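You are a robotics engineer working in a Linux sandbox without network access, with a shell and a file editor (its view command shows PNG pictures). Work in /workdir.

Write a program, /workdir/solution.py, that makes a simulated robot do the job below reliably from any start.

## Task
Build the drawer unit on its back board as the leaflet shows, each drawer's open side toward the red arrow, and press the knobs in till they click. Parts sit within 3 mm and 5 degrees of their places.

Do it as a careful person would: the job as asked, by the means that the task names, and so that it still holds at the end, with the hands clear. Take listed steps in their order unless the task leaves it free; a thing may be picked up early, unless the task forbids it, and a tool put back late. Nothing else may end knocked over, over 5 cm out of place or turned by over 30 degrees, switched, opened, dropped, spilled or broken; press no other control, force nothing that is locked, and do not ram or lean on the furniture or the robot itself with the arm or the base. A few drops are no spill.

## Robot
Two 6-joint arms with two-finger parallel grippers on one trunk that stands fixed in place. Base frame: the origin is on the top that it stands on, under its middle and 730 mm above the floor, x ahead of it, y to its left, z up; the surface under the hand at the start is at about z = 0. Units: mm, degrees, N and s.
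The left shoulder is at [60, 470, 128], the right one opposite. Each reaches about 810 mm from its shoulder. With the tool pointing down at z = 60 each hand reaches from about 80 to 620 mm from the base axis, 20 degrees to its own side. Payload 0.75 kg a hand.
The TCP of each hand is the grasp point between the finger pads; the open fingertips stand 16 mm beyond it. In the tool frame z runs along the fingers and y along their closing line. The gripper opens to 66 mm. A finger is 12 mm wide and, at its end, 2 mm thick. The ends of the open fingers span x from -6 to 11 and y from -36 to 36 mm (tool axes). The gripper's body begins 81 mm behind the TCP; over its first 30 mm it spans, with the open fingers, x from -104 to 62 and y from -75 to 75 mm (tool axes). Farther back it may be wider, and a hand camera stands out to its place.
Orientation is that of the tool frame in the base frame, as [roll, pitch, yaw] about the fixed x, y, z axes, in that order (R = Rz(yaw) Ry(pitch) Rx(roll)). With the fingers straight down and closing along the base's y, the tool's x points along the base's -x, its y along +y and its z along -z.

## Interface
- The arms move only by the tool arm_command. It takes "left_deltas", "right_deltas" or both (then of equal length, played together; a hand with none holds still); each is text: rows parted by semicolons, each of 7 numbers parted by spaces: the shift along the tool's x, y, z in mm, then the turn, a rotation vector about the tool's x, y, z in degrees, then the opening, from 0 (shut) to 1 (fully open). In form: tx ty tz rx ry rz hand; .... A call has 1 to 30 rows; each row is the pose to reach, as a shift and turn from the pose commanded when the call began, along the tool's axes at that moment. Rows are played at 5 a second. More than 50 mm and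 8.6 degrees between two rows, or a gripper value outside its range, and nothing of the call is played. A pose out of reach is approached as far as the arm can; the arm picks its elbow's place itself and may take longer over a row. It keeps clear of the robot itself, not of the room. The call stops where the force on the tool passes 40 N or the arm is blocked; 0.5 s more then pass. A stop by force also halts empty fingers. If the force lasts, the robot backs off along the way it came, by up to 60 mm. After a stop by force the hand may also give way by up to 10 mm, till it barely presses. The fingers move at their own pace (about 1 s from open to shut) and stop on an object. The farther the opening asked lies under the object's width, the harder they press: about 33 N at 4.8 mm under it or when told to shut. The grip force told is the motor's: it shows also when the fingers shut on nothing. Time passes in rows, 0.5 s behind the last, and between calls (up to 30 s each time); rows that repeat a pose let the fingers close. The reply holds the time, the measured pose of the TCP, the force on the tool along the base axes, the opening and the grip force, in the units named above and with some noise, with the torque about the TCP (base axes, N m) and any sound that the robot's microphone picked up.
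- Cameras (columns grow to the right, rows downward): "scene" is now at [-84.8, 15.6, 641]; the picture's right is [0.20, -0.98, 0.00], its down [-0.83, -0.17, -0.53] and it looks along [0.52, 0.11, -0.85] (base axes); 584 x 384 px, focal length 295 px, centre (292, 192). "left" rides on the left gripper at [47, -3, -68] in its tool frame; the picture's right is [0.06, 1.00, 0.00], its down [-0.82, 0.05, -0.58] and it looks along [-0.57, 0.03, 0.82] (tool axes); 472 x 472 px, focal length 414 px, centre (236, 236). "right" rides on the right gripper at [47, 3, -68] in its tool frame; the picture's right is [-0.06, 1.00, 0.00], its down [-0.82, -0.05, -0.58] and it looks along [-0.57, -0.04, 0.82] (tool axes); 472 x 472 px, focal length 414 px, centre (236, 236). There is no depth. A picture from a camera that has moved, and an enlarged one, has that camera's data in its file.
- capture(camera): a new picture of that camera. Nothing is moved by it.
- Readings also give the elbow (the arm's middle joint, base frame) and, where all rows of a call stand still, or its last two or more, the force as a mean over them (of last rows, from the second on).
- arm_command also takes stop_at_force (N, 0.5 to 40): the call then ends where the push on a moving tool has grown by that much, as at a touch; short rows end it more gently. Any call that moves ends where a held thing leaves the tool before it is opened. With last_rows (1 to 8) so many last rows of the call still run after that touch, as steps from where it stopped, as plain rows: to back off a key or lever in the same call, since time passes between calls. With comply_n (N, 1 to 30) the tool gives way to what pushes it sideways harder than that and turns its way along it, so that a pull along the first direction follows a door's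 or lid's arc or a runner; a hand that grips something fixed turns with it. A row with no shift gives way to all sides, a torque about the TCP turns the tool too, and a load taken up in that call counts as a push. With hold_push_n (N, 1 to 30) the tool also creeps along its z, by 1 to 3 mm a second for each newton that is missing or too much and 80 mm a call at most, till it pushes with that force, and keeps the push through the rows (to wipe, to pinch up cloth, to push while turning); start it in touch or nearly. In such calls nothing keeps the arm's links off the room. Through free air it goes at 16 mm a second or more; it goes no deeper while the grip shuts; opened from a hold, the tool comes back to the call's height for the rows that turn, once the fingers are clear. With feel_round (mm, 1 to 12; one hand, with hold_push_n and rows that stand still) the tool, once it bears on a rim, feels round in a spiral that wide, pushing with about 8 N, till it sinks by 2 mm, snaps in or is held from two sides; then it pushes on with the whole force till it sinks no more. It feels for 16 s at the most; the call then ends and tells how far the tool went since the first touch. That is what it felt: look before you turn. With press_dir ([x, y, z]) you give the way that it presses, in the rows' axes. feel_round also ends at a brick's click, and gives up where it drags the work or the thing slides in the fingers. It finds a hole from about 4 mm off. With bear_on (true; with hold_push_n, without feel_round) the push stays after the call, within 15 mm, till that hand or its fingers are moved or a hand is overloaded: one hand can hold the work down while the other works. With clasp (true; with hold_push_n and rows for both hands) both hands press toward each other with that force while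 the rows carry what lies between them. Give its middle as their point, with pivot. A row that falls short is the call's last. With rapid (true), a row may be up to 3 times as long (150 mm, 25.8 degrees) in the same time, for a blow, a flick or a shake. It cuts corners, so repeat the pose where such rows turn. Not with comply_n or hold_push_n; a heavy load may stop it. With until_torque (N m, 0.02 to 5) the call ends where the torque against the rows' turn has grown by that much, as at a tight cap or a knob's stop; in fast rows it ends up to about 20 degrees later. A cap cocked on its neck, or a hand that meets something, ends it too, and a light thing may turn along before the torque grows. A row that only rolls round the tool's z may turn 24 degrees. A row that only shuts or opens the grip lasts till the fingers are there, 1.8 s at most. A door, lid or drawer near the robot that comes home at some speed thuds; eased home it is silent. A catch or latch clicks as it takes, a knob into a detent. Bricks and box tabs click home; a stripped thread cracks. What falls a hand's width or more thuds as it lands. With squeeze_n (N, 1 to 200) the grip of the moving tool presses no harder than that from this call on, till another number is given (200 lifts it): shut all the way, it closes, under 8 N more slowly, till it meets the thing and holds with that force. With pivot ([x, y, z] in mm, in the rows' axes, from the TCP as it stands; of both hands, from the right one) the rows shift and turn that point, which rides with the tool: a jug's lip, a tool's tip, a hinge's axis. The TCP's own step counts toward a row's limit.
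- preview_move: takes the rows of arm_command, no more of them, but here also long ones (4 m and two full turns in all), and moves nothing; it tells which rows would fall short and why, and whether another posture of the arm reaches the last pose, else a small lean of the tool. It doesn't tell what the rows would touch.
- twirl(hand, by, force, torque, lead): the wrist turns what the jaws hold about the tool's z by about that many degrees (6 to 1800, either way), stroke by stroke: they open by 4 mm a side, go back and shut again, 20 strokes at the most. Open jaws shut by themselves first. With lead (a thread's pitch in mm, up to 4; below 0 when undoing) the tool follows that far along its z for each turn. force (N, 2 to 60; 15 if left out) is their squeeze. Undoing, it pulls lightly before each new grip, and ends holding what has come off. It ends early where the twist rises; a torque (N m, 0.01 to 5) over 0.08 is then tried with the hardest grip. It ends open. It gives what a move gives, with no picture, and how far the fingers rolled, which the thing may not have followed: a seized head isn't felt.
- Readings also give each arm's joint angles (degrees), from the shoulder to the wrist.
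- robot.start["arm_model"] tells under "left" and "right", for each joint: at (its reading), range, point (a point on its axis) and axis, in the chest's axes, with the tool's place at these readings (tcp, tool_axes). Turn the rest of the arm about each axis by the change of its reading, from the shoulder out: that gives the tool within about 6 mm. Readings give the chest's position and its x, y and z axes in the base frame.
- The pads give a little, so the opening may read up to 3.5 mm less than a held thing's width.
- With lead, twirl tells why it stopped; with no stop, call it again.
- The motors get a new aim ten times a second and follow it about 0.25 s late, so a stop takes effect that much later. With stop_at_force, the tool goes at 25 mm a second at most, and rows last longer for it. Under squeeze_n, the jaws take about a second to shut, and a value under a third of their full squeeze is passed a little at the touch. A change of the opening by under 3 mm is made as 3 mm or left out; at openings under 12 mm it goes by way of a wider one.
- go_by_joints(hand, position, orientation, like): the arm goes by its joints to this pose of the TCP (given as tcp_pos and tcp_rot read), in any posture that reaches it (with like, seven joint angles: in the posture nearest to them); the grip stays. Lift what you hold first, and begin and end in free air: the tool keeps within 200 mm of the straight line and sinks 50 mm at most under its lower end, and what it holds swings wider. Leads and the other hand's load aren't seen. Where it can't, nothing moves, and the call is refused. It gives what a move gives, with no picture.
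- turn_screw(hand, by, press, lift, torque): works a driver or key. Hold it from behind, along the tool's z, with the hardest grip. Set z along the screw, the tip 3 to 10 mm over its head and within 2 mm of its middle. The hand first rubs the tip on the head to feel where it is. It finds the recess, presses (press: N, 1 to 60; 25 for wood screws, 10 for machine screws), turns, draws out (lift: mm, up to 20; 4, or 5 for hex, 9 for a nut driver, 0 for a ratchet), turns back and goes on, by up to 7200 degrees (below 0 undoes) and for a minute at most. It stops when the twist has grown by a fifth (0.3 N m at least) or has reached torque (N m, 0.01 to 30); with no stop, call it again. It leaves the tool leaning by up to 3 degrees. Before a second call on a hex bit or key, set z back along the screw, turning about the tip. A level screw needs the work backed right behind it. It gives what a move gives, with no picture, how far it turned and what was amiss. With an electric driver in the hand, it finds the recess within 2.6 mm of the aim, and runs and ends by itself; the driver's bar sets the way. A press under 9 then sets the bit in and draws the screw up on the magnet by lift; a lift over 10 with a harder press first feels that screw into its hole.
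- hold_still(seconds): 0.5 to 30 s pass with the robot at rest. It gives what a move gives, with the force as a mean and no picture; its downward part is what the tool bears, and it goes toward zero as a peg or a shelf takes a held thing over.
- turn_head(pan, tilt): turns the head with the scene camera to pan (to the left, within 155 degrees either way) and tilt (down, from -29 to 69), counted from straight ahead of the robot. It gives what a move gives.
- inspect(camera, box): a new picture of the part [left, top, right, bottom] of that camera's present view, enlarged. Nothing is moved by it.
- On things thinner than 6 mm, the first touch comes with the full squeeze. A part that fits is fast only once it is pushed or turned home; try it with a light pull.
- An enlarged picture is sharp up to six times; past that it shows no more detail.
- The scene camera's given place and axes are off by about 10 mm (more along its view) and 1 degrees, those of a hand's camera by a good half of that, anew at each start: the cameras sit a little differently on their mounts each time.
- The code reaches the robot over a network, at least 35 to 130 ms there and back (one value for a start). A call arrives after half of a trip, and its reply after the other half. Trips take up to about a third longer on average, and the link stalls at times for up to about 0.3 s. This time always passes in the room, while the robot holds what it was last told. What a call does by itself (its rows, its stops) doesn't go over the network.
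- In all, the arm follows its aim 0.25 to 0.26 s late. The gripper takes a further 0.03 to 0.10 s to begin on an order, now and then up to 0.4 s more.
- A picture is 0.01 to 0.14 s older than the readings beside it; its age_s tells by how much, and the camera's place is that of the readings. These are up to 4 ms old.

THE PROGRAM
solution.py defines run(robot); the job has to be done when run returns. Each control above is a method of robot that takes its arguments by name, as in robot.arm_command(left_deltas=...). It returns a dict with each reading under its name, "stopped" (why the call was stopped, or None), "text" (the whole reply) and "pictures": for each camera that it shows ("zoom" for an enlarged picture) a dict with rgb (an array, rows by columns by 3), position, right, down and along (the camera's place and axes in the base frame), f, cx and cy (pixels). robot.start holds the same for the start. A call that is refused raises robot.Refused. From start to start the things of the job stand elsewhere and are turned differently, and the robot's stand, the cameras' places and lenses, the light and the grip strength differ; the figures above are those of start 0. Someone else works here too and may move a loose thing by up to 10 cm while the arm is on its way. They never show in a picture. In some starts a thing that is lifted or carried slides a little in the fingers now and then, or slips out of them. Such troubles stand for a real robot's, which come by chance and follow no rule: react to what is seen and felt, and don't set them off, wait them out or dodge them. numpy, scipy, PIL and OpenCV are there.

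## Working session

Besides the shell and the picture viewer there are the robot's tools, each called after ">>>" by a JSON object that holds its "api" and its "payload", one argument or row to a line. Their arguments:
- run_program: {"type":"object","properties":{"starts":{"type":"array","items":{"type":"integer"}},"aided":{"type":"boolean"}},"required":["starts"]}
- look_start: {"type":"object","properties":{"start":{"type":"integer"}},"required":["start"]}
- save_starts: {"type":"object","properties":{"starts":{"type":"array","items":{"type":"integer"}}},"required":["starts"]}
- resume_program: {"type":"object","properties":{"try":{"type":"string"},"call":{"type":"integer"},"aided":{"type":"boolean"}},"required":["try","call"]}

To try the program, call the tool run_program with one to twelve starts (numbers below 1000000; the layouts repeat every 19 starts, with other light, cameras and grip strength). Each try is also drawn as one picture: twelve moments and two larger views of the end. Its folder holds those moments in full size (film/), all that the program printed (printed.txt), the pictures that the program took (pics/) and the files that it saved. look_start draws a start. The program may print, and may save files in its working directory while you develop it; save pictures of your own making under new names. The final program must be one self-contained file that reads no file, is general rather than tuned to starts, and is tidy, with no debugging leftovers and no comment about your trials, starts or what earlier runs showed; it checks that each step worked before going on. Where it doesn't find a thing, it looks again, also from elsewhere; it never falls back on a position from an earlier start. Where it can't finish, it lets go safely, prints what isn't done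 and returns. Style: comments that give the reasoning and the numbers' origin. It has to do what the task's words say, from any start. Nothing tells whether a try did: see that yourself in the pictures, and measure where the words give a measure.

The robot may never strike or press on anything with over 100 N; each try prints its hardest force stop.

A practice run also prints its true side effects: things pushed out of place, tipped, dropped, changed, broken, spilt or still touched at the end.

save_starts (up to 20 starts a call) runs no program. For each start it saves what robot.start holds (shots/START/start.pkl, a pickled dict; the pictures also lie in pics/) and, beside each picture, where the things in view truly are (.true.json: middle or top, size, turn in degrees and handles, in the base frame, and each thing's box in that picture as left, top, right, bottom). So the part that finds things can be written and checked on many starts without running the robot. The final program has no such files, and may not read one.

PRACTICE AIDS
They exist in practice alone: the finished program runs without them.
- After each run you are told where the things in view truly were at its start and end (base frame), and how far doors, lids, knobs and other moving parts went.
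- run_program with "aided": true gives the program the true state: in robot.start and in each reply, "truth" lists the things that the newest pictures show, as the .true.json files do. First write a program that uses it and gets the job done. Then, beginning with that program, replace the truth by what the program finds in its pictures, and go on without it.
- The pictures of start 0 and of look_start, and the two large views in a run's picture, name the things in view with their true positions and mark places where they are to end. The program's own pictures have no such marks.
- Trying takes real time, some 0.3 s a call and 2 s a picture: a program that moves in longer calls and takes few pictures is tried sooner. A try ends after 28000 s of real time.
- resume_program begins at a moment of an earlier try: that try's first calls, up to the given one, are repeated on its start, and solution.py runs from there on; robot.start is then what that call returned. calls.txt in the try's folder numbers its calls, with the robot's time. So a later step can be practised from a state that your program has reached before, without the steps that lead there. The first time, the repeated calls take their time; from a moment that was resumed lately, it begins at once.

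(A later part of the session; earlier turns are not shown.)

```bash
cd /workdir; cat src/d_arm.py
```

```text
# ---------------------------------------------------------------- one arm
JOINTS = [0, 1, 3, 4, 5, 6]         # of the seven readings, the third never moves
# The joints' servo, measured by comparing commands with readings: degrees of give for each N m, degrees of sag for
# each N m of the arm's own weight, and the degrees by which friction holds a joint back. The shoulder's friction
# grows with its load, and is greater on the way up.
GIVE = np.array([0.3, 0.46, 0.28, 1.1, 0.7, 4.0])
SAG = np.array([0.0, -0.175, -0.105, -0.7, -0.3, 0.0])
FRICTION = np.array([0.16, 0.51, 0.44, 0.15, 0.23, 0.22])
LOADED_FRICTION = np.array([0.0, 0.08, 0.0, 0.0, 0.0, 0.0])
SKEW = np.array([0.0, -0.2, 0.0, 0.0, 0.0, 0.0])
FULL_OPENING = 66.0
TIP = 16.0                          # the fingertips beyond the TCP
PAD = np.array([4.5, 0.0, TIP])     # the middle of their ends
FRONT_TIP = np.array([9.0, 0.0, TIP])     # their corner on the camera's side
WRIST = (0.0, 0.0, -199.7)          # where the wrist's axes meet, by the arm's model
WAIST_LIMIT = 77.0                  # turned farther inward, preview_move says that an arm would meet the robot's body
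FULL_STRETCH = 597.0                # shoulder to wrist: the links' 306 and 300 mm with the elbow still bent by 20 degrees


def finger_shape(opening):
    """The fingers' outlines as the hand's camera sees them, in the tool's frame (triangulated in its pictures)."""
    shape, to_camera = Shape(), unit([1, 0, -1])
    for s in (1, -1):
        def at(x, y, z):
            return [x, s * (y + opening / 2), z]
        shape.edge(at(10, 0, TIP), at(-1.1, -0.1, 15.8), to_camera, to_camera, spacing=0.5)
        shape.edge(at(-1.1, -0.1, 15.8), at(-17.45, 4.5, -30), to_camera, to_camera, spacing=1)
        shape.edge(at(8.9, 1.44, TIP), at(15.76, 18.03, -20), to_camera, to_camera, spacing=0.6)
    return shape


@lru_cache(maxsize=None)
def hand_shape(opening, camera=False):
    """Boxes round the fingers, which widen toward their roots, and round the gripper's body."""
    shape = Shape()
    for s in (1, -1):
        for z in np.arange(TIP, -60, -6.0):
            back = TIP - z + 6
            shape.box([-1.5 - 0.36 * back, s * (opening / 2 + 0.09 * (back - 6)), z],
                      [10 + 0.2 * back, s * (opening / 2 + min(2 + 0.46 * back, 23)), z - 6])
    if camera:
        shape.box([25, -26, -56], [68, 26, -115])
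    return shape.box([-25, -78, -62], [25, 78, -112]).box([-104, -35, -81], [25, 35, -190])


LINK = Shape().box([-34, -34, 0], [34, 34, 300])        # the upper arm and the forearm, with their motors


class Arm:
    """Knows where a hand truly is, and what to command to bring it somewhere."""

    def __init__(self, side, start):
        model, chest = start["arm_model"][side], np.array(start["chest position"])
        self.side = side
        self.zero, self.limits = np.array(model["at"])[JOINTS], np.array(model["range"])[JOINTS]
        self.limits = self.limits + [4.0, -4.0]
        self.limits[0, 1] = WAIST_LIMIT - 0.8       # commands run ahead of the joint by up to that much
        self.points, self.axes = np.array(model["point"])[JOINTS] + chest, unit(np.array(model["axis"])[JOINTS])
        self.home = pose(model["tcp"] + chest, Rotation.from_matrix(np.array(model["tool_axes"]).T).as_matrix())
        self.offsets = np.zeros(6)          # true joint angles less their readings
        self.base = np.eye(4)               # the robot in the frame of the things, which is the scene camera's reckoning
        self.trim = np.eye(4)               # the same, as the last picture showed it for the place where it was taken
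        self.aim, self.command = None, None     # the last command, as joint angles and as the pose that the robot keeps
        self.aim_opening, self.held = FULL_OPENING, None
        self.sightings, self.finger_fits, self.looked = [], [], False
        self.read(start, lost=True)
        self.given_mount = inv(self.reading) @ View(start["pictures"][side]).given
        self.mount = self.given_mount       # the camera in the tool's frame

    def chain(self, q):
        """The tool's pose, and a point and the axis of each joint."""
        R, p, points, axes = np.eye(3), np.zeros(3), [], []
        turns = Rotation.from_rotvec(self.axes * np.radians(q - self.zero)[:, None]).as_matrix()
        for point, axis, turned in zip(self.points, self.axes, turns):
            points.append(R @ point + p)
            axes.append(R @ axis)
            R = R @ turned
            p = points[-1] - R @ point
        return pose(p, R) @ self.home, np.array(points), np.array(axes)

    def toward(self, q, goal):
        """How the tool moves with the joints (base axes), and how far it is from a goal."""
        T, points, axes = self.chain(q)
        twist = np.degrees(cv2.Rodrigues(goal[:3, :3] @ T[:3, :3].T)[0].ravel())
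        return np.r_[np.radians(np.cross(axes, T[:3, 3] - points)).T, axes.T], np.r_[goal[:3, 3] - T[:3, 3], twist]

    def solve(self, goal, q, margin=0.0):
        """The joint readings near q at which the tool is truly at the goal, or None."""
        q, goal = q + self.offsets, inv(self.trim) @ goal
        for _ in range(25):
            slopes, miss = self.toward(q, goal)
            if abs(miss).max() < 0.003:
                q = q - self.offsets
                inside = (q > self.limits[:, 0] + margin).all() and (q < self.limits[:, 1] - margin).all()
                return q if inside else None
            step = np.linalg.solve(slopes.T @ slopes + 1e-5 * np.eye(6), slopes.T @ miss)
            q = q + step * min(1.0, 25 / abs(step).max())
        return None

    def stretch(self, goal):
        return np.linalg.norm(apply(goal, WRIST) - self.shoulder)

    def waist(self, goal):
        x, y, _ = apply(inv(self.base) @ goal, WRIST) - self.points[1]
        return self.axes[0, 2] * np.degrees(np.arctan2(y, x)) - self.offsets[0]

    def in_range(self, goal):
        """Whether the wrist can be where a tool pose needs it, with a little to spare for corrections."""
        return self.stretch(goal) < FULL_STRETCH - 4 and self.waist(goal) < WAIST_LIMIT - 1.8

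    def awkwardness(self, q, goal):
        """0 for an easy posture; it rises toward each limit, so that a hold that is a little off still leaves a way."""
        # The waist turned in, the wrist's roll and bend at their ends, its axes in line, the hand folded onto the shoulder.
        spare = min((WAIST_LIMIT - 1.8 - q[0]) / 4, (168 - abs(q[5])) / 24, (self.limits[4, 1] - 2 - q[4]) / 8,
                    (abs(q[4]) - 12) / 14, (150 - q[2]) / 12)
        return np.inf if spare < 0 else 14 * max(0, 1 - spare) + 0.4 * max(0, self.stretch(goal) - 540)

    def reach(self, goal):
        """Joint readings for a tool pose, with the elbow up and the wrist bent down; None if out of reach."""
        if self.stretch(goal) > FULL_STRETCH:
            return None
        q = np.array([self.waist(goal), 10, 80, 0, 90, 0])
        q[5] = np.sign(self.axes[5] @ self.home[:3, 2]) * heading(inv(self.chain(q)[0]) @ goal)
        q = self.solve(goal, q, margin=-180)
        return None if q is None else self.solve(goal, np.r_[q[:5], wrap(q[5])])

    def moments(self, q):
        """The N m on each joint from the arm's own weight, and from a newton that hangs in the fingers."""
        T, p, axes = self.chain(q)
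        middles = [p[1] + 0.7 * (p[2] - p[1]), (p[2] + p[3]) / 2, (p[3] + p[4]) / 2, p[4], apply(T, [-10, 0, -115]), apply(T, [0, 0, 30])]
        levers = np.triu((np.cross(UP, np.array(middles) - p[:, None]) * axes[:, None]).sum(2), -1) / 1000
        return levers[:, :5] @ [7.7, 3.1, 4.0, 1.1, 5.9], levers[:, 5]      # N, as usual for an arm of this size

    def aim_for(self, q, lead=0.0):
        """The command that brings the joints to q. lead: 1 or -1 for a joint on its way up or down, 0 for one at rest."""
        own, hanging = self.moments(q)
        weight = WEIGHTS[self.held.name] if self.held else 0.0
        return q + SAG * own - GIVE * hanging * weight + SKEW + (FRICTION + LOADED_FRICTION * abs(own)) * lead

    def read(self, reply, lost=False):
        """Takes in a reply. After a stop the robot's own commanded pose is lost and has to be reckoned anew."""
        key = self.side + "_"
        self.reading = pose(reply[key + "tcp_pos"], Rotation.from_euler("xyz", reply[key + "tcp_rot"], True).as_matrix())
        self.force, self.opening = np.array(reply[key + "contact_force"]), reply[key + "grip_width"]
        # The joints are told to 0.1 degrees only; the tool's position, told to 0.1 mm, refines them.
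        q = np.array(reply[key + "joint angles"])[JOINTS]
        slopes, miss = self.toward(q, self.reading)
        self.q = q + np.linalg.solve(slopes.T @ slopes + np.eye(6), slopes.T @ miss)
        # The force told is what the motors strain against, so it shows how far the command lies ahead.
        _, points, axes = self.chain(self.q)
        strain = (axes * (np.cross(points[4] - points, self.force) / 1000 + reply[key + "torque"])).sum(1)
        aim = self.q + SAG * self.moments(self.q)[0] - GIVE * strain
        self.aim, guess = aim if lost else self.aim, self.chain(aim)[0]
        self.guesses = 1 if lost else min(self.guesses + 1, 25)         # a running mean evens out their noise
        self.command = guess if lost else self.command @ from_step(to_step(inv(self.command) @ guess) / self.guesses)

    def tool_at(self, q):
        return self.trim @ self.chain(q + self.offsets)[0]

    @property
    def tool(self):
        return self.tool_at(self.q)

    @property
    def shoulder(self):
        return apply(self.base, self.points[1])

    def body(self, q, opening, camera=True):
        """The hand, the forearm and the upper arm at some joint readings."""
        T, points, axes = self.chain(q + self.offsets)
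        parts = [Thing("hand", hand_shape(round(opening), camera), self.trim @ T)]
        for start, end in ((points[4], points[2]), (points[2], points[1])):
            along = unit(end - start)
            parts.append(Thing("link", LINK, self.trim @ pose(start, np.c_[np.cross(axes[2], along), axes[2], along])))
        return parts

    @property
    def blinds(self):
        """What of the arm may be in a camera's way."""
        return self.body(self.q, self.opening, camera=False)

    @property
    def load(self):
        """The held thing where it is now."""
        return Thing(self.held.name, self.held.shape, self.tool @ self.held.T, self.held.colour)

    def path(self, goals, q=None, pace=1.0, rows=1):
        """Joint readings, a row apart, along straight lines through the goals; None if out of reach."""
        q = self.q if q is None else q
        here, path = self.tool_at(q), []
        for goal in goals:
            shifting = goal[:3, 3] - here[:3, 3]
            turning = to_step(inv(here) @ goal)[3:]
            # Well inside the 50 mm and 8.6 degrees that a row may take, to leave room for easing in and out.
            count = max(rows, int(np.ceil(max(np.linalg.norm(shifting) / 36, np.linalg.norm(turning) / 6.2) / pace)))
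            for k in range(1, count + 1):
                part = k / count - 0.2 * np.sin(2 * np.pi * k / count) / (2 * np.pi)
                last, q = q, self.solve(shift(*(part * shifting)) @ here @ turn(*(part * turning)), q)
                if q is None or abs(q - last).max() > 20:
                    return None
                path.append(q)
            here = goal
        return path

    def swing(self, goal, hump):
        """A path by the joints to the readings `goal`; it begins and ends with the shoulder's lift by `hump` degrees."""
        def along(count):
            parts = np.arange(1, count + 1) / count
            ways, lifts = (parts - ease * np.sin(2 * np.pi * parts) / (2 * np.pi) for ease in (0.7 if hump else 0.3, 0.3))
            return [self.q + way * (goal - self.q) + hump * np.sin(np.pi * lift) * np.array([0, -1, 0, 0, 1, 0])
                    for way, lift in zip(ways, lifts)]
        trial = along(12)
        return along(max(2, int(np.ceil(13 * max(self.row_share(a, b) for a, b in zip([self.q] + trial, trial))))))

    def row_share(self, a, b):
        """The step between two joint readings, in rows of the largest size allowed."""
        step = to_step(inv(self.chain(a)[0]) @ self.chain(b)[0])
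        return max(np.linalg.norm(step[:3]) / 47, np.linalg.norm(step[3:]) / 8.2)

    def pressing_path(self, steps):
        """A path through (tool pose, force, its point, rows): the soft joints are sent as far ahead as gives that force."""
        q, ahead, path = self.q, np.zeros(6), []
        for goal, force, point, rows in steps:
            part = self.path([goal], q, rows=rows)
            if part is None:
                return None
            q = part[-1]
            _, points, axes = self.chain(q + self.offsets)
            before, ahead = ahead, GIVE * (axes * np.cross(apply(inv(self.base), point) - points, force)).sum(1) / 1000
            path += [each + before + (ahead - before) * (k + 1) / len(part) for k, each in enumerate(part)]
        return path

    def aims(self, path, settle=True):
        """Joint commands for a path: each joint is led by its friction, then left without strain so as not to creep."""
        aims, lead = [], np.zeros(6)
        for before, q in zip([self.q] + path, path):
            lead = np.clip(lead + (q - before) / 0.06, -1, 1)
            aims.append(self.aim_for(q, lead))
        return aims + [aims[-1]] * 3 + [self.aim_for(path[-1])] if settle else aims

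    def spaced(self, aims):
        """The same commands, with more between those that lie too far apart for one row."""
        spaced = []
        for last, aim in zip([self.aim] + aims, aims):
            spaced += list(np.linspace(last, aim, 2 + int(self.row_share(last, aim) + (0 if spaced else 0.3)))[1:])
        return spaced

    def rows(self, aims):
        """The text of rows for joint commands; the last of them becomes the commanded pose."""
        poses = [self.chain(aim)[0] for aim in aims]
        steps = [to_step(inv(self.command) @ T) for T in poses]
        self.aim, self.command = aims[-1], poses[-1]
        return ";".join(" ".join("%.3f" % v for v in [*step, self.aim_opening / FULL_OPENING]) for step in steps)
```

```bash
cd /workdir; cat src/e_rig.py
```

```text
# ---------------------------------------------------------------- the robot as a whole
class Trouble(Exception):
    """A step did not work."""


def clearance(points, things, enough=30.0):
    """The least distance from the points to the things' boxes; below 0 where they are inside."""
    points = np.ascontiguousarray(points.T)
    for thing in things:
        middles, halves = thing.shape.extents()
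        local = thing.T[:3, :3].T @ (points - thing.T[:3, 3:])
        local = local[:, (abs(local - middles[0]) < halves[0] + enough).all(0)]
        if local.size:
            outside = abs(local - middles[1:]) - halves[1:]
            enough = min(enough, (np.sqrt((np.maximum(outside, 0) ** 2).sum(1)) + np.minimum(outside.max(1), 0)).min())
    return enough


@lru_cache(maxsize=None)
def slides(step):
    """Ways in which a thing can move between the pads: along the tool's x and z, and round its y."""
    return np.array([shift(x * step, 0, z * step) @ turn(y=angle)
                     for x in range(-8, 9) for z in range(-6, 13) for angle in range(-27, 28, 3)])


def squared(T, grip):
    """The pose of a thing in the tool's frame, once the pads have centred and squared it; its place along them stays."""
    return from_step(to_step(T @ grip.T) * [1, 0, 1, 0, 1, 0]) @ inv(grip.T)


# near, last: the shares of edges found, of the first thing by the hand's camera and of the last thing in all.
Explanation = namedtuple("Explanation", "merit found near last poses")


class Rig:
    """Both arms and the cameras, and the things on the table that they have to keep clear of."""

    def __init__(self, robot):
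        self.robot = robot
        self.left, self.right = self.arms = [Arm(side, robot.start) for side in ("left", "right")]
        self.scene = View(robot.start["pictures"]["scene"])
        self.things = [Thing("pole", POLE, np.eye(4))]
        self.calibration = np.zeros(27)
        self.clicked = False
        self.taken = None           # the way by which the thing in a hand was taken

    def other(self, arm):
        return self.right if arm is self.left else self.left

    def besides(self, *things):
        return [each for each in self.things if each not in things]

    # ---- moving
    def send(self, arm, aims, **options):
        """Plays joint commands, and listens for a knob's click meanwhile."""
        aims = arm.spaced(aims)
        for part in np.array_split(aims, (len(aims) + 29) // 30):
            try:
                reply = self.robot.arm_command(**{arm.side + "_deltas": arm.rows(part)}, **options)
            except self.robot.Refused as refusal:
                reply = dict(self.robot.hold_still(seconds=0.5), stopped=str(refusal))
            cut = reply["stopped"] or ("out of reach" in reply["text"] and "a row was out of reach")
            for each in self.arms:
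                each.read(reply, lost=each is arm and bool(cut))
            self.clicked |= any(word in str(reply.get("heard")) for word in ("click", "snap"))
            if cut:
                raise Trouble("the %s arm stopped: %s" % (arm.side, cut))

    def move(self, arm, *goals, pace=1.0, settle=True):
        """Moves the tool along straight lines."""
        path = arm.path(goals, pace=pace)
        if path is None:
            raise Trouble("the %s hand can't reach a pose" % arm.side)
        self.send(arm, arm.aims(path, settle))

    def press(self, arm, steps):
        path = arm.pressing_path(steps)
        if path is None:
            raise Trouble("the %s hand can't reach a pose" % arm.side)
        self.send(arm, arm.aims(path, settle=False))

    def room(self, arm, q, opening, held=None, more=()):
        """How far the arm at some readings, with what it holds, stays from the table and the things."""
        hand, forearm, _ = arm.body(q, opening)
        points = [apply(hand.T, hand.shape.cloud()), apply(forearm.T, LINK.cloud(18))]
        if held:
            points.append(apply(hand.T @ held.T, held.shape.cloud()))
        points = np.concatenate(points)
        return min(clearance(points, [*self.things, *more]), points[:, 2].min() + 5)        # touching the mat does no harm

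    def travel(self, arm, goal, settle=True):
        """Swings the arm to a pose in free air, as high over the things between as it has to."""
        def room(q):
            return self.room(arm, q, max(arm.opening, arm.aim_opening * (not arm.held)), arm.held, other_hand)

        arm.trim, other_hand = arm.base, self.other(arm).blinds[:1]
        q = arm.reach(goal)
        if q is not None:
            ends = room(arm.q) - 2, room(q) - 2
            for margin, hump in ((m, h) for m in (25, 10) for h in (0, 3, 6, 10, 15, 22, 30)):
                path = arm.swing(q, hump)
                path = [arm.q] + [each for a, b in zip([arm.q] + path, path) for each in ((a + b) / 2, b)]
                # The margin asked for grows by 3 mm a half row from what there is at either end.
                if all(room(each) > min(margin, ends[0] + 3 * k - 6, ends[1] + 3 * (len(path) - k) - 9)
                       for k, each in enumerate(path)):
                    self.send(arm, arm.aims(path[2::2], settle))
                    return
        raise Trouble("the %s arm has no free way" % arm.side)

    def park(self, arm):
        """Takes the arm out of the other's way and out of the scene camera's sight of the work."""
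        spot = shift(*arm.shoulder + [240, 0, 132])
        if np.linalg.norm(arm.tool[:3, 3] - spot[:3, 3]) > 50:
            self.travel(arm, spot @ DOWN)

    def grip(self, arm, opening, rows=6, **options):
        arm.aim_opening = opening
        self.send(arm, [arm.aim_for(arm.q)] * rows, **options)

    # ---- looking
    def hand_view(self, arm):
        view = View(self.robot.capture(camera=arm.side)["pictures"][arm.side])
        if not arm.looked:          # the pictures of the start were taken on the move
            arm.mount = arm.given_mount = inv(arm.reading) @ view.given
            arm.looked = True
        # The picture tells the camera's pose by the readings at that moment, more finely than a move's reply.
        slopes, miss = arm.toward(arm.q, view.given @ inv(arm.given_mount))
        arm.q = arm.q + np.linalg.solve(slopes.T @ slopes + 1e-4 * np.eye(6), slopes.T @ miss)
        view.T = arm.tool @ arm.mount
        return view

    def scene_view(self, points, margin=3):
        """An enlarged scene picture that holds the points."""
        pixels = self.scene.project(points)
        low = np.clip(pixels.min(0) - margin, 0, self.scene.size - 20)
        high = np.clip(pixels.max(0) + margin, low + 20, self.scene.size)
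        reply = self.robot.inspect(camera="scene", box=[int(v) for v in (*low, *high)])
        # Enlarged more than to about 0.6 mm a pixel, faint edges are too soft to be found.
        return View(shrunk(reply["pictures"]["zoom"], 1100), self.scene.T)

    def measure(self, arm, loose=(), scene=True, trials=(), pressed=False):
        """Fits things near the hand, the held thing and the hand's own error to fresh pictures; gives if all were found.

        loose: pairs of a thing and how far it may be off, as a step in its frame; the others stand on the first.
        trials: other poses to try for the last of them. A held thing is tried as if it had slid between the pads.
        pressed: the held thing has just been pushed down, so it won't have sunk between them.
        """
        views, things, trim = [self.hand_view(arm)], [thing for thing, _ in loose], arm.trim
        if arm.held:
            arm.held.T = squared(arm.held.T, self.taken.grip)
        if scene:
            views.append(self.scene_view(np.concatenate([t.corners for t in things + ([arm.load] if arm.held else [])]), margin=8))
        others = [t for t in self.besides(*things) if t.name != "leaflet"
                  and np.linalg.norm(t.T[:2, 3] - (things or [arm.load])[0].T[:2, 3]) < 250]
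        blinds = others + arm.blinds + ([arm.load] if arm.held else [])
        for wall in (t for t in things if t.name == "wall" and pressed):
            wall.lean = find_lean(views[1], wall, blinds + [t for t in things if t is not wall])
        first = best = self.explain(arm, views, loose, others, trials, pressed)
        # Far from where it was calibrated, the hand may be off by more than a fit bridges.
        for offset in likeliest_shifts(views[0], things, blinds) if scene and first.near < 0.6 else ():
            arm.trim = shift(*offset) @ trim
            views[0].T = arm.tool @ arm.mount
            result = self.explain(arm, views, loose, others, trials, pressed)
            result = result._replace(merit=result.merit - 3 * np.log1p(offset @ offset / 9))
            note('  shifted', offset, float(first.near), round(first.merit), float(result.near), round(result.merit))
            if result.merit > best.merit and result.near > first.near + 0.1:
                best = result
        arm.trim = trim
        if not best.found:
            return False
        camera, _, *poses = best.poses
        arm.trim = camera @ inv(arm.tool @ arm.mount) @ trim
        for thing, T in zip(things, poses):
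            thing.T = T
        if arm.held:        # a knob's spin about its own axis doesn't show
            spin = heading(inv(arm.load.T) @ poses[-1]) * (arm.held.shape is KNOB)
            arm.held.T = inv(arm.tool) @ poses[-1] @ turn(z=-spin)
            note('  held', to_step(arm.held.T @ self.taken.grip.T))
        return True

    @staticmethod
    def explain(arm, views, loose, others, trials, pressed):
        """The best fit for `measure`, from where the hand is thought to be."""
        things, slacks = [thing for thing, _ in loose], [slack for _, slack in loose]
        pad, blinds = arm.tool @ shift(*PAD - [0, 0, 6]), others + arm.blinds
        if arm.held:
            size = np.ptp(arm.held.shape.corners(), axis=0).max()
            things.append(arm.load)
            slacks.append((2, 0.5, 2, 0.7, max(1.5, 130 / size), 0.7))      # between the pads a thing slides and swivels
            trials = pad @ slides(min(2.5, size / 26)) @ inv(pad) @ arm.load.T
        # The calibration leaves 1 to 2 mm and a quarter degree.
        spread = np.r_[1.2, 1.2, 1.5, 0.5, 0.5, 0.5, np.ravel(slacks)]

        def attempt(last, reaches):
            starts = [Thing(t.name, t.shape, T) for t, T in zip(things, [t.T for t in things[:-1]] + [last])]

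            @lru_cache(maxsize=1)
            def poses(*x):
                steps = np.zeros(len(spread))
                steps[spread > 0] = x
                error, *steps = [from_step(step) for step in steps.reshape(-1, 6)]
                found = [t.T @ step for t, step in zip(starts, steps)]
                found[1:len(loose)] = [found[0] @ inv(starts[0].T) @ T for T in found[1:len(loose)]]
                if arm.held:
                    found[-1] = pad @ error @ steps[-1] @ inv(pad) @ last
                return [pad @ error @ inv(pad) @ views[0].T, views[-1].T] + found

            fit = Fit([(view, t.shape, lambda x, i=i, k=k: (poses(*x)[i], poses(*x)[2 + k]),
                        blinds + [o for o in starts if o is not t])
                       for k, t in enumerate(starts) for i, view in enumerate(views)], spread[spread > 0], reaches)
            hits, expected = (counts.reshape(len(things), -1) for counts in (fit.hits, fit.expected))
            shares = hits.sum(1) / np.maximum(expected.sum(1), 20)
            near = hits[0, 0] / expected[0, 0] if loose and expected[0, 0] > 60 else 1.0
            # A fit that is far from what was expected has to be clearly better.
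            moved = np.linalg.norm(apply(last, things[-1].shape.corners()) - things[-1].corners, axis=1).mean()
            surprise = ((fit.x / fit.spread) ** 2).sum() + (moved / 1.5) ** 2
            sunk = things[-1].corners[:, 2].mean() - apply(poses(*fit.x)[-1], things[-1].shape.corners())[:, 2].mean()
            merit = fit.merit - 3 * np.log1p(surprise / 4) - 3 * pressed * max(0.0, sunk - 1.5)
            note('  measure', [t.name for t in things], fit.hits, fit.expected, fit.x, round(merit))
            found = all(share > 0.55 or thing.name == "wall" for thing, share in zip(things, shares))
            return Explanation(merit, found, near, shares[-1], poses(*fit.x))

        results = [attempt(things[-1].T, reaches) for reaches in ((5, 4, 2.5, 1.5), (14, 11, 8, 6, 4, 2.5, 1.5))]
        if len(trials) and (not loose or max(result.last for result in results) < 0.85):
            results += [attempt(T, (8, 6, 4, 2.5, 1.5)) for T in likeliest(views, things[-1], trials, blinds + things[:-1])]
        return max(results, key=lambda result: result.merit)

    # ---- calibrating
    def looking_at(self, arm, point, turned, height):
        """The upright tool pose at a height from which the hand's camera sees a point just above the fingers."""
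        x, y, _ = point - arm.shoulder
        tool = turn(z=np.degrees(np.arctan2(y, x)) + turned) @ DOWN
        camera = tool @ arm.given_mount
        sight = camera[:3, :3] @ unit([0, -0.12, 1])
        return shift(*(point + sight * (height + camera[2, 3] - point[2]) / sight[2] - camera[:3, 3])) @ tool

    def fit_fingers(self, arm, view):
        """Where the camera sits on the hand, from the fingers in its picture."""
        fingers = finger_shape(arm.opening)
        points, along = visible_edges(view, arm.given_mount, fingers, np.eye(4))
        trials = np.array([shift(x, y) for x in range(-18, 19) for y in range(-18, 19)])
        found = []
        for ahead in range(-30, 31, 2):
            relatives = shift(z=ahead) @ trials @ inv(arm.given_mount)
            scores = edge_scores(view, relatives, points[::3], along[::3], 2.0)
            found.append((scores.max(), inv(relatives[scores.argmax()])))
        fits = [(Fit([(view, fingers, lambda x: (mount @ from_step(x), np.eye(4)), ())], [5, 5, 5, 0.8, 0.8, 0.8]), mount)
                for _, mount in sorted(found, key=lambda f: -f[0])[:5]]
        fit, mount = max(fits, key=lambda f: f[0].share)
        note('  fingers', fit.share, to_step(inv(arm.given_mount) @ mount @ from_step(fit.x)))
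        if fit.share > 0.8:
            arm.finger_fits.append((mount @ from_step(fit.x), fit.covariance))

    def sight(self, arm):
        """Takes a hand picture of the things and calibrates with it; gives whether they were found."""
        view = self.hand_view(arm)
        if len(arm.finger_fits) < 2:
            self.fit_fingers(arm, view)
            self.calibrate()
            view.T = arm.tool @ arm.mount
        things = [t for t in self.things if t.name not in ("pole", "leaflet", "rack", "next door")
                  and view.shows(view.project(apply(t.T, t.shape.samples[::9, :3]))).mean() > 0.1]
        # Uncalibrated, the camera may point 6 degrees off and stand 30 mm off, which makes 130 pixels.
        for start in aim_view(view, things, arm.blinds, 130 if len(arm.sightings) < 2 else 60) if things else ():
            camera = lru_cache(maxsize=1)(lambda *x: start @ from_step(x))
            links = [(view, t.shape, lambda x, t=t: (camera(*x), t.T), [o for o in things if o is not t] + arm.blinds)
                     for t in things]
            fit = Fit(links, [15, 15, 15, 4, 4, 4], (20, 16, 13, 10, 7, 4, 2.5, 1.5))
            note('  sight', arm.side, fit.share, fit.hits.sum(), to_step(inv(camera(*fit.x)) @ view.T))
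            if fit.share > 0.65 and fit.hits.sum() > 200:
                arm.sightings.append((arm.q, camera(*fit.x), fit.covariance))
                self.calibrate()
                return True
        return False

    def calibrate(self):
        """The robot's place, the joints' offsets and the cameras' mounts that explain all sightings best."""
        slack = np.diag([0.5, 0.5, 0.5, 0.1, 0.1, 0.1]) ** 2        # what play in the joints leaves unexplained
        # By the interface: 10 mm and a degree for the scene camera, 2 to 6 degrees at a hand, half the first for a mount.
        spread = np.r_[12, 12, 1, [2, 0.8, 1, 2, 1.5, 3, 6, 6, 10, 0.6, 0.6, 0.6] * 2]

        def whitened(seen, reckoned, covariance):
            return np.linalg.solve(np.linalg.cholesky(covariance), to_step(inv(seen) @ reckoned))

        def misses(x):
            self.calibration, parts = x, [x / spread]
            for arm, own in zip(self.arms, x[3:].reshape(2, 12)):
                arm.base = arm.trim = flat(*x[:3])
                arm.offsets, arm.mount = own[:6], arm.given_mount @ from_step(own[6:])
                parts += [whitened(mount, arm.mount, covariance + slack / 9) for mount, covariance in arm.finger_fits]
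                parts += [whitened(camera, arm.tool_at(q) @ arm.mount, covariance + slack) for q, camera, covariance in arm.sightings]
            return np.concatenate(parts)

        x = least_squares(misses, self.calibration, max_nfev=6).x
        r = misses(least_squares(misses, x, loss="cauchy", f_scale=3, max_nfev=8).x)
        note('  calibration', self.calibration[:3], self.left.offsets, self.right.offsets, abs(r[27:]).max(initial=0))
        self.things[0].T = self.left.base
```

```bash
cd /workdir; cat src/j_job.py | head -260
```

```text
# ---------------------------------------------------------------- doing the job
UNIT_SLACK = (1.5, 1.5, 0, 0, 0, 0.6)       # the back board lies loose, and creeps a little under the work
WALL_SLACK = (0, 0, 0, 2.5, 0, 0)
KNOB_FORCES = (10, 14, 17)                  # with the joints' friction, 19 N read as 40 N, at which the robot stops
IN_PLACE = (1, 1, 4, 2, 2, 1)               # how far a part that has gone in may be from its seat


class Job(Planner):
    # ---- taking and letting go
    def close_on(self, kind, way):
        """Shuts the fingers on a thing; gives where it was in the tool's frame just before."""
        arm, thing, grip = way.arm, way.thing, way.grip
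        thing.T, arm.aim_opening = way.T, grip.opening
        self.park(self.other(arm))
        self.travel(arm, drawn_back(thing.T @ grip.aim))
        if not self.measure(arm, [(thing, self.slack(kind, thing))], scene=False, trials=self.nudged(thing.T)):
            if thing is not self.unit:
                self.lose(thing)
            raise Trouble("a %s isn't where it was" % thing.name)
        tool = thing.T @ grip.aim
        self.move(arm, drawn_back(tool, 26), tool, pace=0.4)
        note('  at grip', to_step(inv(tool) @ arm.tool))
        if (inv(tool) @ arm.tool)[2, 3] < -5:
            self.mistrust[arm.side, id(grip)] += 15
            raise Trouble("the fingers landed on something")
        between = inv(arm.tool) @ thing.T
        self.grip(arm, 0)
        note('  width', arm.opening)
        self.taken = way
        return between

    def seize(self, kind, way):
        """The same, and sees that the fingers stand as wide as the thing is. Askew, it turns fully only when lifted."""
        between = self.close_on(kind, way)
        if not self.holds(way.arm) and not (way.grip.cock and way.arm.opening > way.grip.width):
            self.mistrust[way.arm.side, id(way.grip)] += 15
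            raise Trouble("the fingers didn't close on the %s" % way.thing.name)
        return between

    def take(self, kind, way):
        arm, thing, grip = way.arm, way.thing, way.grip
        between = inv(grip.T) @ grip.aim @ self.seize(kind, way)
        arm.held = Thing(thing.name, thing.shape, squared(between, grip), thing.colour)
        self.things.remove(thing)
        self.move(arm, shift(z=22) @ arm.tool, pace=0.3, settle=False)
        self.move(arm, self.lifted(arm, thing.shape, way.T @ grip.aim @ inv(grip.T), grip.T), pace=0.8)
        self.see_load(arm)

    def see_load(self, arm):
        if not self.holds(arm) or not self.measure(arm, scene=arm.held.shape is not KNOB):
            raise Trouble("the %s isn't in the hand as it should be" % arm.held.name)

    @staticmethod
    def slack(kind, thing):
        """How far a thing that waits may be from where it was last seen."""
        if kind is KNOBS:
            return (4, 4, 0, 0, 0, 0) if abs(thing.T[2, 2]) > 0.9 else (1.5, 5, 5, 10, 5, 0)
        if thing.fallen:
            return 4, 4, 4, 4, 4, 4
        return UNIT_SLACK if thing.name == "unit" else (8, 8, 0, 0, 0, 8) if kind is DRAWERS else (1.5, 1, 1, 1.5, 0, 0.5)

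    @staticmethod
    def nudged(T):
        return [slid(T, x, y, yaw) for x in range(-12, 13, 2) for y in range(-12, 13, 2) for yaw in range(-12, 13, 4)]

    def holds(self, arm):
        return -4 < arm.opening - self.taken.grip.width < 2        # the pads give by up to 3.5 mm

    def let_go(self, arm):
        self.grip(arm, min(self.taken.grip.width + 9, FULL_OPENING), rows=4)
        arm.held = None
        self.move(arm, drawn_back(arm.tool), pace=0.5)

    def set_down(self, arm, spot=None, for_good=False):
        """Sets the held part down on a spot; or on any free one, if the hold is not as that spot needs.

        A board can't be taken up from the bare table again, so it is laid there only for good.
        """
        kind, held = KINDS[arm.held.name], arm.held
        grip = self.taken.grip._replace(T=inv(held.T), opening=min(self.taken.grip.width + 9, FULL_OPENING), cock=0)
        if spot is None or self.pick_effort(arm, kind, spot, grip) == np.inf:
            spot = self.free_spot(arm, kind, grip)[1]
        askew = spot is None
        if askew and (kind.rests or for_good):
            spot = self.bare_spot(arm, kind, grip)
        if spot is None:
            raise Trouble("there is no room to set the %s down" % kind.name)
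        if kind.rests or askew:
            self.travel(arm, self.lifted(arm, kind.shape, spot, grip.T), settle=False)
            self.move(arm, shift(z=25) @ spot @ grip.T, pace=0.8)
            seen = self.measure(arm, scene=False)
            self.press(arm, [(shift(z=z) @ spot @ inv(held.T), [0, 0, -force], spot[:3, 3], rows)
                             for z, force, rows in ((4, 0, 5), (0, 1.5, 4), (0, 1.5, 2))])
        else:
            seen = self.into_rack(arm, kind, spot)
        note('  set down', seen, askew, to_step(inv(spot) @ arm.load.T))
        miss = arm.load.T[:3, 3] - spot[:3, 3]
        if miss[2] > (6 if seen and not askew else 12):
            raise Trouble("something is in the way where the %s was to be set down" % kind.name)
        self.let_go(arm)
        thing = Thing(kind.name, kind.shape, shift(*miss[:2] * bool(kind.rests)) @ spot, held.colour)
        self.things.append(thing)
        if not for_good and (self.taken.thing.fallen and kind is DRAWERS or askew or not seen):
            self.lose(thing)
            self.survey()

    def into_rack(self, arm, kind, slot):
        """Lowers the held board into a slot of the rack; gives whether it has gone in."""
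        def look():
            if not self.holds(arm) or not self.measure(arm, [(self.named("rack")[0], (0,) * 6)]):
                raise Trouble("the rack or the held part isn't where it should be")

        for side in (1, -1, 1):
            corner = kind.corners[0] * [0, side, 0]
            entry, rest = ([kind.step(slot, corner, *row) for row in rows] for rows in slot_entry(kind.half[1], kind.rim))
            self.approach(arm, lambda: entry[0][0], corner, look)
            self.carry_through(arm, entry)
            look()
            note('  in slot', to_step(inv(slot) @ arm.load.T))
            if (inv(slot) @ arm.load.T)[2, 3] < SLOT_DEPTH - 2.5:
                self.carry_through(arm, rest)
                return True
            self.move(arm, shift(z=25) @ arm.tool, pace=0.3)
        return False

    def draw_near(self):
        """Draws the back board to a better place, if the arm has trouble reaching it."""
        for _ in range(3):
            way = self.better_place()
            note('draw', self.strain(self.unit.T), way.cost, way.arm and (way.arm.side, to_step(inv(way.T) @ way.spot), way.grip.width, way.grip.T[:3, 3]))
            if not way.arm:
                return
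            self.seize(None, way)
            self.move(way.arm, way.spot @ inv(self.unit.T) @ way.arm.tool, pace=0.15)
            self.unit.T = way.spot
            self.let_go(way.arm)
            self.survey()

    def draw_out(self):
        """Slides a knob away from what it lies against; gives whether there was a way to."""
        way = cheapest([Way(np.inf)] + [self.way_out(knob) for knob in self.named("knob") if lean(knob.T) > 45])
        note('draw out', way.cost)
        if way.arm:
            self.close_on(KNOBS, way)
            self.lose(way.thing)
            self.move(way.arm, way.spot @ inv(way.T) @ way.arm.tool, pace=0.15)
            self.let_go(way.arm)
            self.find_knobs()
        return bool(way.arm)

    def stand_up(self, kind, board):
        """Rights a board that leans on another, since too little of it stands out to be gripped.

        The shut fingertips bear on its top edge and draw it round its foot, which mostly rests in a slot's mouth and drops in.
        """
        def tops():
            T = board.T if lean(board.T) < 90 else board.T @ shift(z=kind.top) @ turn(y=180)
            angle = np.degrees(np.arcsin(T[2, 1]))
            foot = shift(y=-np.sign(angle) * kind.half[1])
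            return [T @ foot @ turn(x=-part * angle) @ inv(foot) @ shift(z=kind.top) for part in np.linspace(0, 1, 5)]

        point = tops()[0][:3, 3]
        arm, tool = self.over(point)
        arm.aim_opening = 0
        self.travel(arm, shift(z=30) @ tool)
        self.measure(arm, [(board, self.slack(kind, board))], scene=False)
        steps = [(shift(*top[:3, 3] - point) @ tool @ shift(x=3), -3 * top[:3, 2], top[:3, 3], 4) for top in tops()]
        self.move(arm, shift(z=8) @ steps[0][0], pace=0.4, settle=False)
        self.lose(board)
        self.press(arm, steps + steps[-1:])
        self.move(arm, shift(z=40) @ arm.tool, pace=0.3)
        self.survey()

    def fetch(self):
        """Takes up a part that is due, so that it can go in from that grip."""
        kind = self.todo[0].kind
        for _ in range(5):
            if kind is KNOBS and not self.named("knob"):
                self.find_knobs()
            for board in self.named(kind.name) if not kind.rests else ():
                if 7 < min(lean(board.T), 180 - lean(board.T)) < 45 and self.mistrust[kind] < 3:
                    self.mistrust[kind] += 1        # after three tries the grips have their turn
                    note('stand up', lean(board.T))
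                    self.stand_up(kind, board)
                    break
            way = self.choose()
            note('plan', kind.name, self.todo[0].colour, way.cost, way.arm and (way.arm.side, way.thing.T[:3, 3], round(180 - lean(way.T @ way.grip.T)),
                 way.grip.width, way.spot is not None and way.spot[:3, 3]), 't', self.robot.t, 'call', self.robot.n)
            if not way.arm and kind is KNOBS and self.draw_out():
                continue
            if not way.arm:
                raise Trouble("no %s is %s" % (kind.name, "within reach" if self.named(kind.name) else "to be seen"))
            self.take(kind, way)
            if way.spot is None:
                return
            self.set_down(way.arm, way.spot)
        raise Trouble("the %s can't be brought within reach" % kind.name)

    # ---- putting a part in
    def offset(self, arm, place):
        """The held part's pose as seen from its seat."""
        return inv(self.unit.T @ place) @ arm.load.T

    def carry_through(self, arm, steps):
        self.press(arm, [(T @ inv(arm.held.T), *rest) for T, *rest in steps])

    def approach(self, arm, goal, corner, look):
        """Brings the held part just over the pose goal(), until a look shows its corner within a millimetre.

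        The play in the joints, which the readings don't show, shifts the hand by up to 3 mm on the way.
        """
        self.travel(arm, self.lifted(arm, arm.held.shape, goal(), inv(arm.held.T)))
        for count in range(5):
            look()
            miss = apply(arm.load.T, corner) - apply(goal(), corner)
            note('  approach', miss)
            if count == 4 or np.linalg.norm(miss[:2]) < 1 and miss[2] < 9:
                return
            self.move(arm, shift(z=3 + miss[2] / 25) @ goal() @ inv(arm.held.T), pace=0.6)

    def play(self, arm, kind, place, corner, rows):
        """Takes the held part through some entry rows and looks where it has got to."""
        self.carry_through(arm, [kind.step(self.unit.T @ place, corner, *row) for row in rows])
        note('  played', to_step(self.offset(arm, place)), arm.force)
        self.check(arm, pressed=True)
        note('  off', to_step(self.offset(arm, place)))
        return self.offset(arm, place)

    def measure_unit(self, arm, *more, **options):
        return self.measure(arm, [(self.unit, UNIT_SLACK), *((wall, WALL_SLACK) for wall in self.walls), *more], **options)

    def check(self, arm, pressed=False):
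        if not self.holds(arm) or not self.measure_unit(arm, pressed=pressed):
            raise Trouble("the unit or the held part isn't where it should be")

    def withdraw(self, arm, kind, place):
        """Draws the held part out, and back over where it was taken: from there the scene camera sees it and the unit."""
        self.move(arm, shift(z=max(0.0, kind.rim - self.offset(arm, place)[2, 3]) + 10) @ arm.tool, pace=0.25, settle=False)
        self.move(arm, self.lifted(arm, kind.shape, arm.load.T, inv(arm.held.T)), pace=0.7, settle=False)
        self.travel(arm, self.lifted(arm, kind.shape, self.taken.T, self.taken.grip.T))
        self.see_load(arm)

    def insert(self, arm, step):
        kind, place, corner = step.kind, None, None
        for attempt in range(6):
            if kind in (CROSSES, LONGS):
                self.straighten()
            ways = [way for way in self.put_ways(arm, step, self.taken.grip._replace(T=inv(arm.held.T))) if way[0] < np.inf]
            note('insert', kind.name, [(round(way[0]), way[3]) for way in ways][:4], 't', self.robot.t)
            if not ways:
                raise Trouble("the %s can't be brought to its place" % kind.name)
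            # Each corner leads twice; the second try makes up for what went wrong in the first.
            ways = [way for way in ways if way[1] is place] or [way for way in ways if way[1] is ways[0][1]]
            if attempt % 2 == 0:
                ways, nudges = [way for way in ways if way[2] is not corner] or ways, np.zeros(len(kind.entry))
            else:
                ways = [way for way in ways if way[2] is corner] or ways
            _, place, corner, drop = ways[0]
```

```bash
cd /workdir; cat src/j_job.py | tail -n +261; cat src/z_run.py
```

```text
            self.approach(arm, lambda: kind.step(self.unit.T @ place, corner, *kind.entry[0][0])[0], corner, lambda: self.check(arm))
            self.left_at, self.clicked = (arm, place), False
            for phase, rows in enumerate(kind.entry):
                offset = self.play(arm, kind, place, corner, [(along + nudges[phase], *rest) for along, *rest in rows])
                fault = kind.fault(phase, offset, corner)
                nudges[phase] += fault
                if fault:
                    note('  FAULT', phase, float(fault))
                    break
            if not fault and kind is KNOBS:
                self.bear_down(arm, arm.tool, arm.load.T[:3, 3], KNOB_FORCES[:2])
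            if not fault and (kind is KNOBS or self.lower(arm, kind, place, corner, drop)):
                self.let_go(arm)
                return
            self.withdraw(arm, kind, place)
            self.left_at = None
        raise Trouble("the %s doesn't go in" % kind.name)

    def lower(self, arm, kind, place, corner, drop):
        """Lowers a part that has entered; gives whether it went all the way."""
        end, catches, sweeps = kind.rim - 9, 0, 0
        for goal in (*kind.pauses, drop):
            while kind.height(self.offset(arm, place)) > goal + 2.3:
                step = to_step(self.offset(arm, place))
                height, caught = step[2], kind.height(self.offset(arm, place)) > end + 3
                astray = kind in (CROSSES, LONGS) and (not sweeps or self.beside_notch(place, step))
                catches, sweeps = catches + (caught and not astray), sweeps + astray
                # Between the walls a part can't be this far off: then one end of it is on top of something.
                if catches > 3 or sweeps > 3 or (abs(step[[0, 1, 4]]) > (4.5, 3, 4)).any():
                    return False
                if not astray:
                    # The walls hold the part in line more finely than a picture shows: where it is now, it is right.
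                    # Only the side boards don't, since they give way.
                    step *= [kind in (CROSSES, LONGS), 0, 1] + [height > kind.rim - 20] * 3
                    arm.held.T = inv(arm.tool) @ self.unit.T @ place @ from_step(step)
                rows = [kind.level(height + 1.5 * caught, (0, 0, 0), 2)]
                if astray:
                    # Swung slowly to and fro, an end that rubs on a side board beside its notch drops into it.
                    end, swing = height - (10 if sweeps == 1 else 3), 1.5 + sweeps
                    rows += [(-0.4 * step[0] * np.sign(corner[0]), trail / 2, h - kind.rim, 0, 0, trail, (0, 0, 0), 0, count)
                             for h, trail, count in zip(np.linspace(height, end, 5), (0, swing, -swing, swing / 2), (2, 4, 8, 6))]
                elif caught or goal > 0 and height < goal + 11:
                    # On a ledge the load soon holds the part fast. So there it sinks by only a millimetre while it is
                    # pushed once round in a circle.
                    end = max(goal, height - 5) if caught else goal
                    rows += [kind.level(h, (1.1 * np.cos(2 * np.pi * h), 1.1 * np.sin(2 * np.pi * h), 0))
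                             for h in np.arange(height + 1.5 * caught, end + 1, -1 / 8)]
                else:
                    end = goal      # the last 12 mm go slowly, since that is where a board meets its groove's rim
                    rows += [kind.level(goal + 12, (0, 0, 0), int((height - goal) / 8))] * int(height > goal + 16)
                self.play(arm, kind, place, corner, rows + [kind.level(end, (0, 0, -0.5 - 2 * (end == 0)), count) for count in (4, 2)])
        return True

    def beside_notch(self, place, step):
        """Whether an end of the held part reaches less than a fifth of the 3.5 mm into its notch."""
        along = step[0] * place[0, 0] * np.array([1, -1])
        depths = 3.5 + along - np.radians([wall.lean for wall in self.walls]) * (step[2] + place[2, 3] + GROOVE_DEPTH)
        note('  depths', depths, [round(float(wall.lean), 1) for wall in self.walls])
        return depths.min() < 0.7

    # ---- seeing that it is home
    def over(self, point):
        """The arm and the tool pose to press on a point: leant a little, so that one known corner of the fingers bears."""
        ways = []
        for arm in self.arms:
            x, y, _ = point - arm.shoulder
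            for tilt, turned in ((tilt, turned) for tilt in (8, 16, 24, 32, 40) for turned in (0, 60, -60, 110, -110)):
                tool = flat(*point[:2], np.degrees(np.arctan2(y, x)) + turned, point[2]) @ turn(y=-tilt) @ DOWN @ shift(*-FRONT_TIP)
                cost = 0.3 * tilt + 0.05 * abs(turned) + 0.02 * np.linalg.norm(point - arm.tool[:3, 3])
                ways.append((cost + self.effort(arm, [shift(z=h) @ tool for h in (5, 50)], 0), arm, tool))
        effort, arm, tool = cheapest(ways)
        if effort == np.inf:
            raise Trouble("no hand can press there")
        self.park(self.other(arm))
        return arm, tool

    def bear_down(self, arm, tool, point, forces):
        """Presses down with one force after the other, until something clicks."""
        steps = [(tool, [0, 0, -force], point, rows) for force in forces for rows in (4, 2)]
        for k in range(0, len(steps), 2):
            if not self.clicked:
                self.press(arm, steps[k:k + 2])
                note('  pressed', steps[k][1], arm.tool[:3, 3] - tool[:3, 3], arm.force, self.clicked)
        self.send(arm, [arm.aim_for(arm.q)] * 3)

    def push(self, point, forces):
        """Presses with the shut fingertips on a point of the unit's frame, harder and harder until something clicks."""
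        arm, tool = self.over(apply(self.unit.T, point))
        tool = inv(self.unit.T) @ tool
        arm.aim_opening = 0
        self.travel(arm, shift(z=25) @ self.unit.T @ tool)
        if not self.measure_unit(arm):
            raise Trouble("the unit isn't where it should be")
        tool, point = self.unit.T @ tool, apply(self.unit.T, point)
        self.press(arm, [(shift(z=4) @ tool, [0, 0, 0], point, 5), (tool, [0, 0, -2], point, 4)])
        self.bear_down(arm, tool, point, forces)
        self.move(arm, shift(z=40) @ tool, pace=0.5)
        return arm

    def seat(self, step):
        """Looks at the part that was let go in its place, and presses it home if it isn't."""
        kind, (arm, place) = step.kind, self.left_at
        top = kind.top + (kind is KNOBS)
        for attempt in range(4):
            part = Thing(kind.name, kind.shape, self.unit.T @ place)
            if np.linalg.norm(arm.tool[:3, 3] - apply(part.T, [0, 0, top])) > 110:
                arm, tool = self.over(apply(part.T, [0, 0, top]))
                self.travel(arm, shift(z=50) @ tool)
            trials = [shift(z=z) @ part.T for z in np.arange(0, kind.rim, 1.5)]
            found = self.measure_unit(arm, (part, IN_PLACE), trials=trials)
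            offset = inv(self.unit.T @ place) @ part.T
            note('  seat', found, to_step(offset), self.clicked)
            if not found or np.linalg.norm(offset[:2, 3]) > 3:
                self.left_at = None
                self.lose(Thing(kind.name, kind.shape, self.unit.T @ place, step.colour))
                raise Trouble("the %s isn't in its place" % kind.name)
            if kind.height(offset) < 2.5 and (kind is not KNOBS or self.clicked):
                if kind is SIDES:
                    self.walls.append(Wall(self.unit, place))
                    self.things.append(self.walls[-1])
                else:
                    self.unit.shape = Shape().add(self.unit.shape).add(kind.shape, place)
                self.done.append(self.todo.pop(0))
                self.left_at = None
                return
            arm = self.push(apply(place, [0, 0, top + max(0, offset[2, 3])]), KNOB_FORCES if kind is KNOBS else (3, 6))
        raise Trouble("the %s doesn't go home" % kind.name)

    def leans(self):
        """Looks by how much each side board leans outward."""
        view = self.scene_view(np.concatenate([each.corners for each in [self.unit] + self.walls]), margin=8)
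        blinds = self.left.blinds + self.right.blinds + [arm.load for arm in self.arms if arm.held]
        for wall in self.walls:
            wall.lean = find_lean(view, wall, self.besides(wall) + blinds)
        return np.array([wall.lean for wall in self.walls])

    def straighten(self):
        """Pushes upright each side board that leans; pushed over by more than 4 degrees, one wedges in its groove.

        It is pushed at its upper edge by the face of the board in the hand, or else by the side of the shut fingers.
        """
        for _ in range(4):
            holder = self.holder()
            for arm in () if holder else self.arms:
                self.park(arm)
            leans = self.leans()
            worst = abs(leans).argmax()
            if abs(leans[worst]) < 2:
                return
            seat, out, ways = self.walls[worst].seat, -np.sign(leans[worst]), []
            if holder:
                half, tools = holder.held.shape.corners()[:, 1].max(), [turn(z=yaw) @ inv(holder.held.T) for yaw in (0, 180)]
            else:
                half, tools = 7.5, [grip.T for grip in grips((0, 0, 0), 0, 0, 0, TILTS)]        # a finger, 12 mm behind its end
            for arm, tool, x in product([holder] if holder else self.arms, tools, (0, 35, -35)):
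                near, far = (seat @ shift(x, out * (6 + half + gap), 83 - 12) @ tool for gap in (0, 6 + 1.5 * abs(leans[worst])))
                cost = self.effort(arm, [far, shift(z=40) @ far], arm.opening * bool(holder)) + 0.4 * (180 - lean(far)) + 0.1 * abs(x)
                if cost < np.inf and arm.in_range(near) and self.room(arm, arm.reach(far), 0, arm.held) > 2:
                    ways.append((cost, arm, near, far))
            if not ways:
                break
            _, arm, near, far = cheapest(ways)
            note('straighten', leans, arm.side)
            self.park(self.other(arm))
            arm.aim_opening = 0
            self.travel(arm, shift(z=40) @ far)
            self.measure_unit(arm)
            self.move(arm, far, pace=0.4)
            # Once a cross board is in, there is something to push against.
            force = -out * seat[:3, 1] * (1.0 if len(self.done) > 2 else 0.0)
            self.press(arm, [(near, force, apply(near, PAD), rows) for rows in (7, 3)])
            self.move(arm, far, shift(z=40) @ far, pace=0.4)
            self.park(arm)
        raise Trouble("a side board doesn't stay upright")

    # ---- the whole
    def free_hands(self):
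        """After a trouble: lifts what is held clear of the work, and opens a hand that holds nothing and draws it back."""
        for arm in self.arms:
            if arm.held and not self.holds(arm):
                if not self.left_at:
                    self.lose(arm.load)
                arm.held = None
            if arm.held:
                self.left_at = None
                if arm.load.corners[:, 2].min() < 130 and arm.tool[2, 3] < 200:
                    self.move(arm, self.lifted(arm, arm.held.shape, arm.load.T, inv(arm.held.T)), pace=0.3)
            elif arm.tool[2, 3] < 150:
                self.grip(arm, min(arm.opening + 9, FULL_OPENING), rows=4)
                self.move(arm, drawn_back(arm.tool), pace=0.4)

    def next_step(self, troubles):
        """Puts in the part that is due, going on from wherever the last trouble left it."""
        arm = self.holder()
        if arm and (troubles > 1 or self.taken.spot is not None):       # it goes better with a fresh hold
            self.mistrust[arm.side, id(self.taken.grip)] += 15
            self.set_down(arm)
        if not self.left_at:
            if not self.holder():
                if not self.done:
                    self.draw_near()
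                if len(self.done) > 4 and not troubles and max(abs(wall.lean) for wall in self.walls) > 3:
                    self.straighten()
                self.fetch()
            self.insert(self.holder(), self.todo[0])
        self.seat(self.todo[0])

    def persist(self, action):
        """Tries an action until it works, seven times at the most."""
        for troubles in range(7):
            try:
                if troubles:
                    self.free_hands()
                    self.survey()
                return action(troubles)
            except Trouble as trouble:
                note('TROUBLE', trouble, 't', self.robot.t, 'call', self.robot.n)
                last = trouble
        raise last

    def finish(self, troubles):
        for arm in self.arms:
            self.park(arm)
        self.find_unit()
        self.straighten()

    def give_up(self):
        """Sets down what is held and takes the hands away; gives whether that worked."""
        for _ in range(3):
            with suppress(Trouble):
                self.free_hands()
                if self.holder():
                    self.set_down(self.holder(), for_good=True)
                for arm in self.arms:
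                    self.park(arm)
                return True
        return False


def run(robot):
    job = Job(robot)
    try:
        job.prepare()
        while job.todo:
            job.persist(job.next_step)
        job.persist(job.finish)
        print("The drawer unit is built.")
    except Trouble as trouble:
        left = Counter(step.kind.name for step in job.todo)
        print("Not finished, since %s. Not put in: %s." % (trouble, ", ".join("%d x %s" % (n, name) for name, n in left.items()) or "nothing"))
        if not job.give_up():
            print("The hands could not be cleared.")
```

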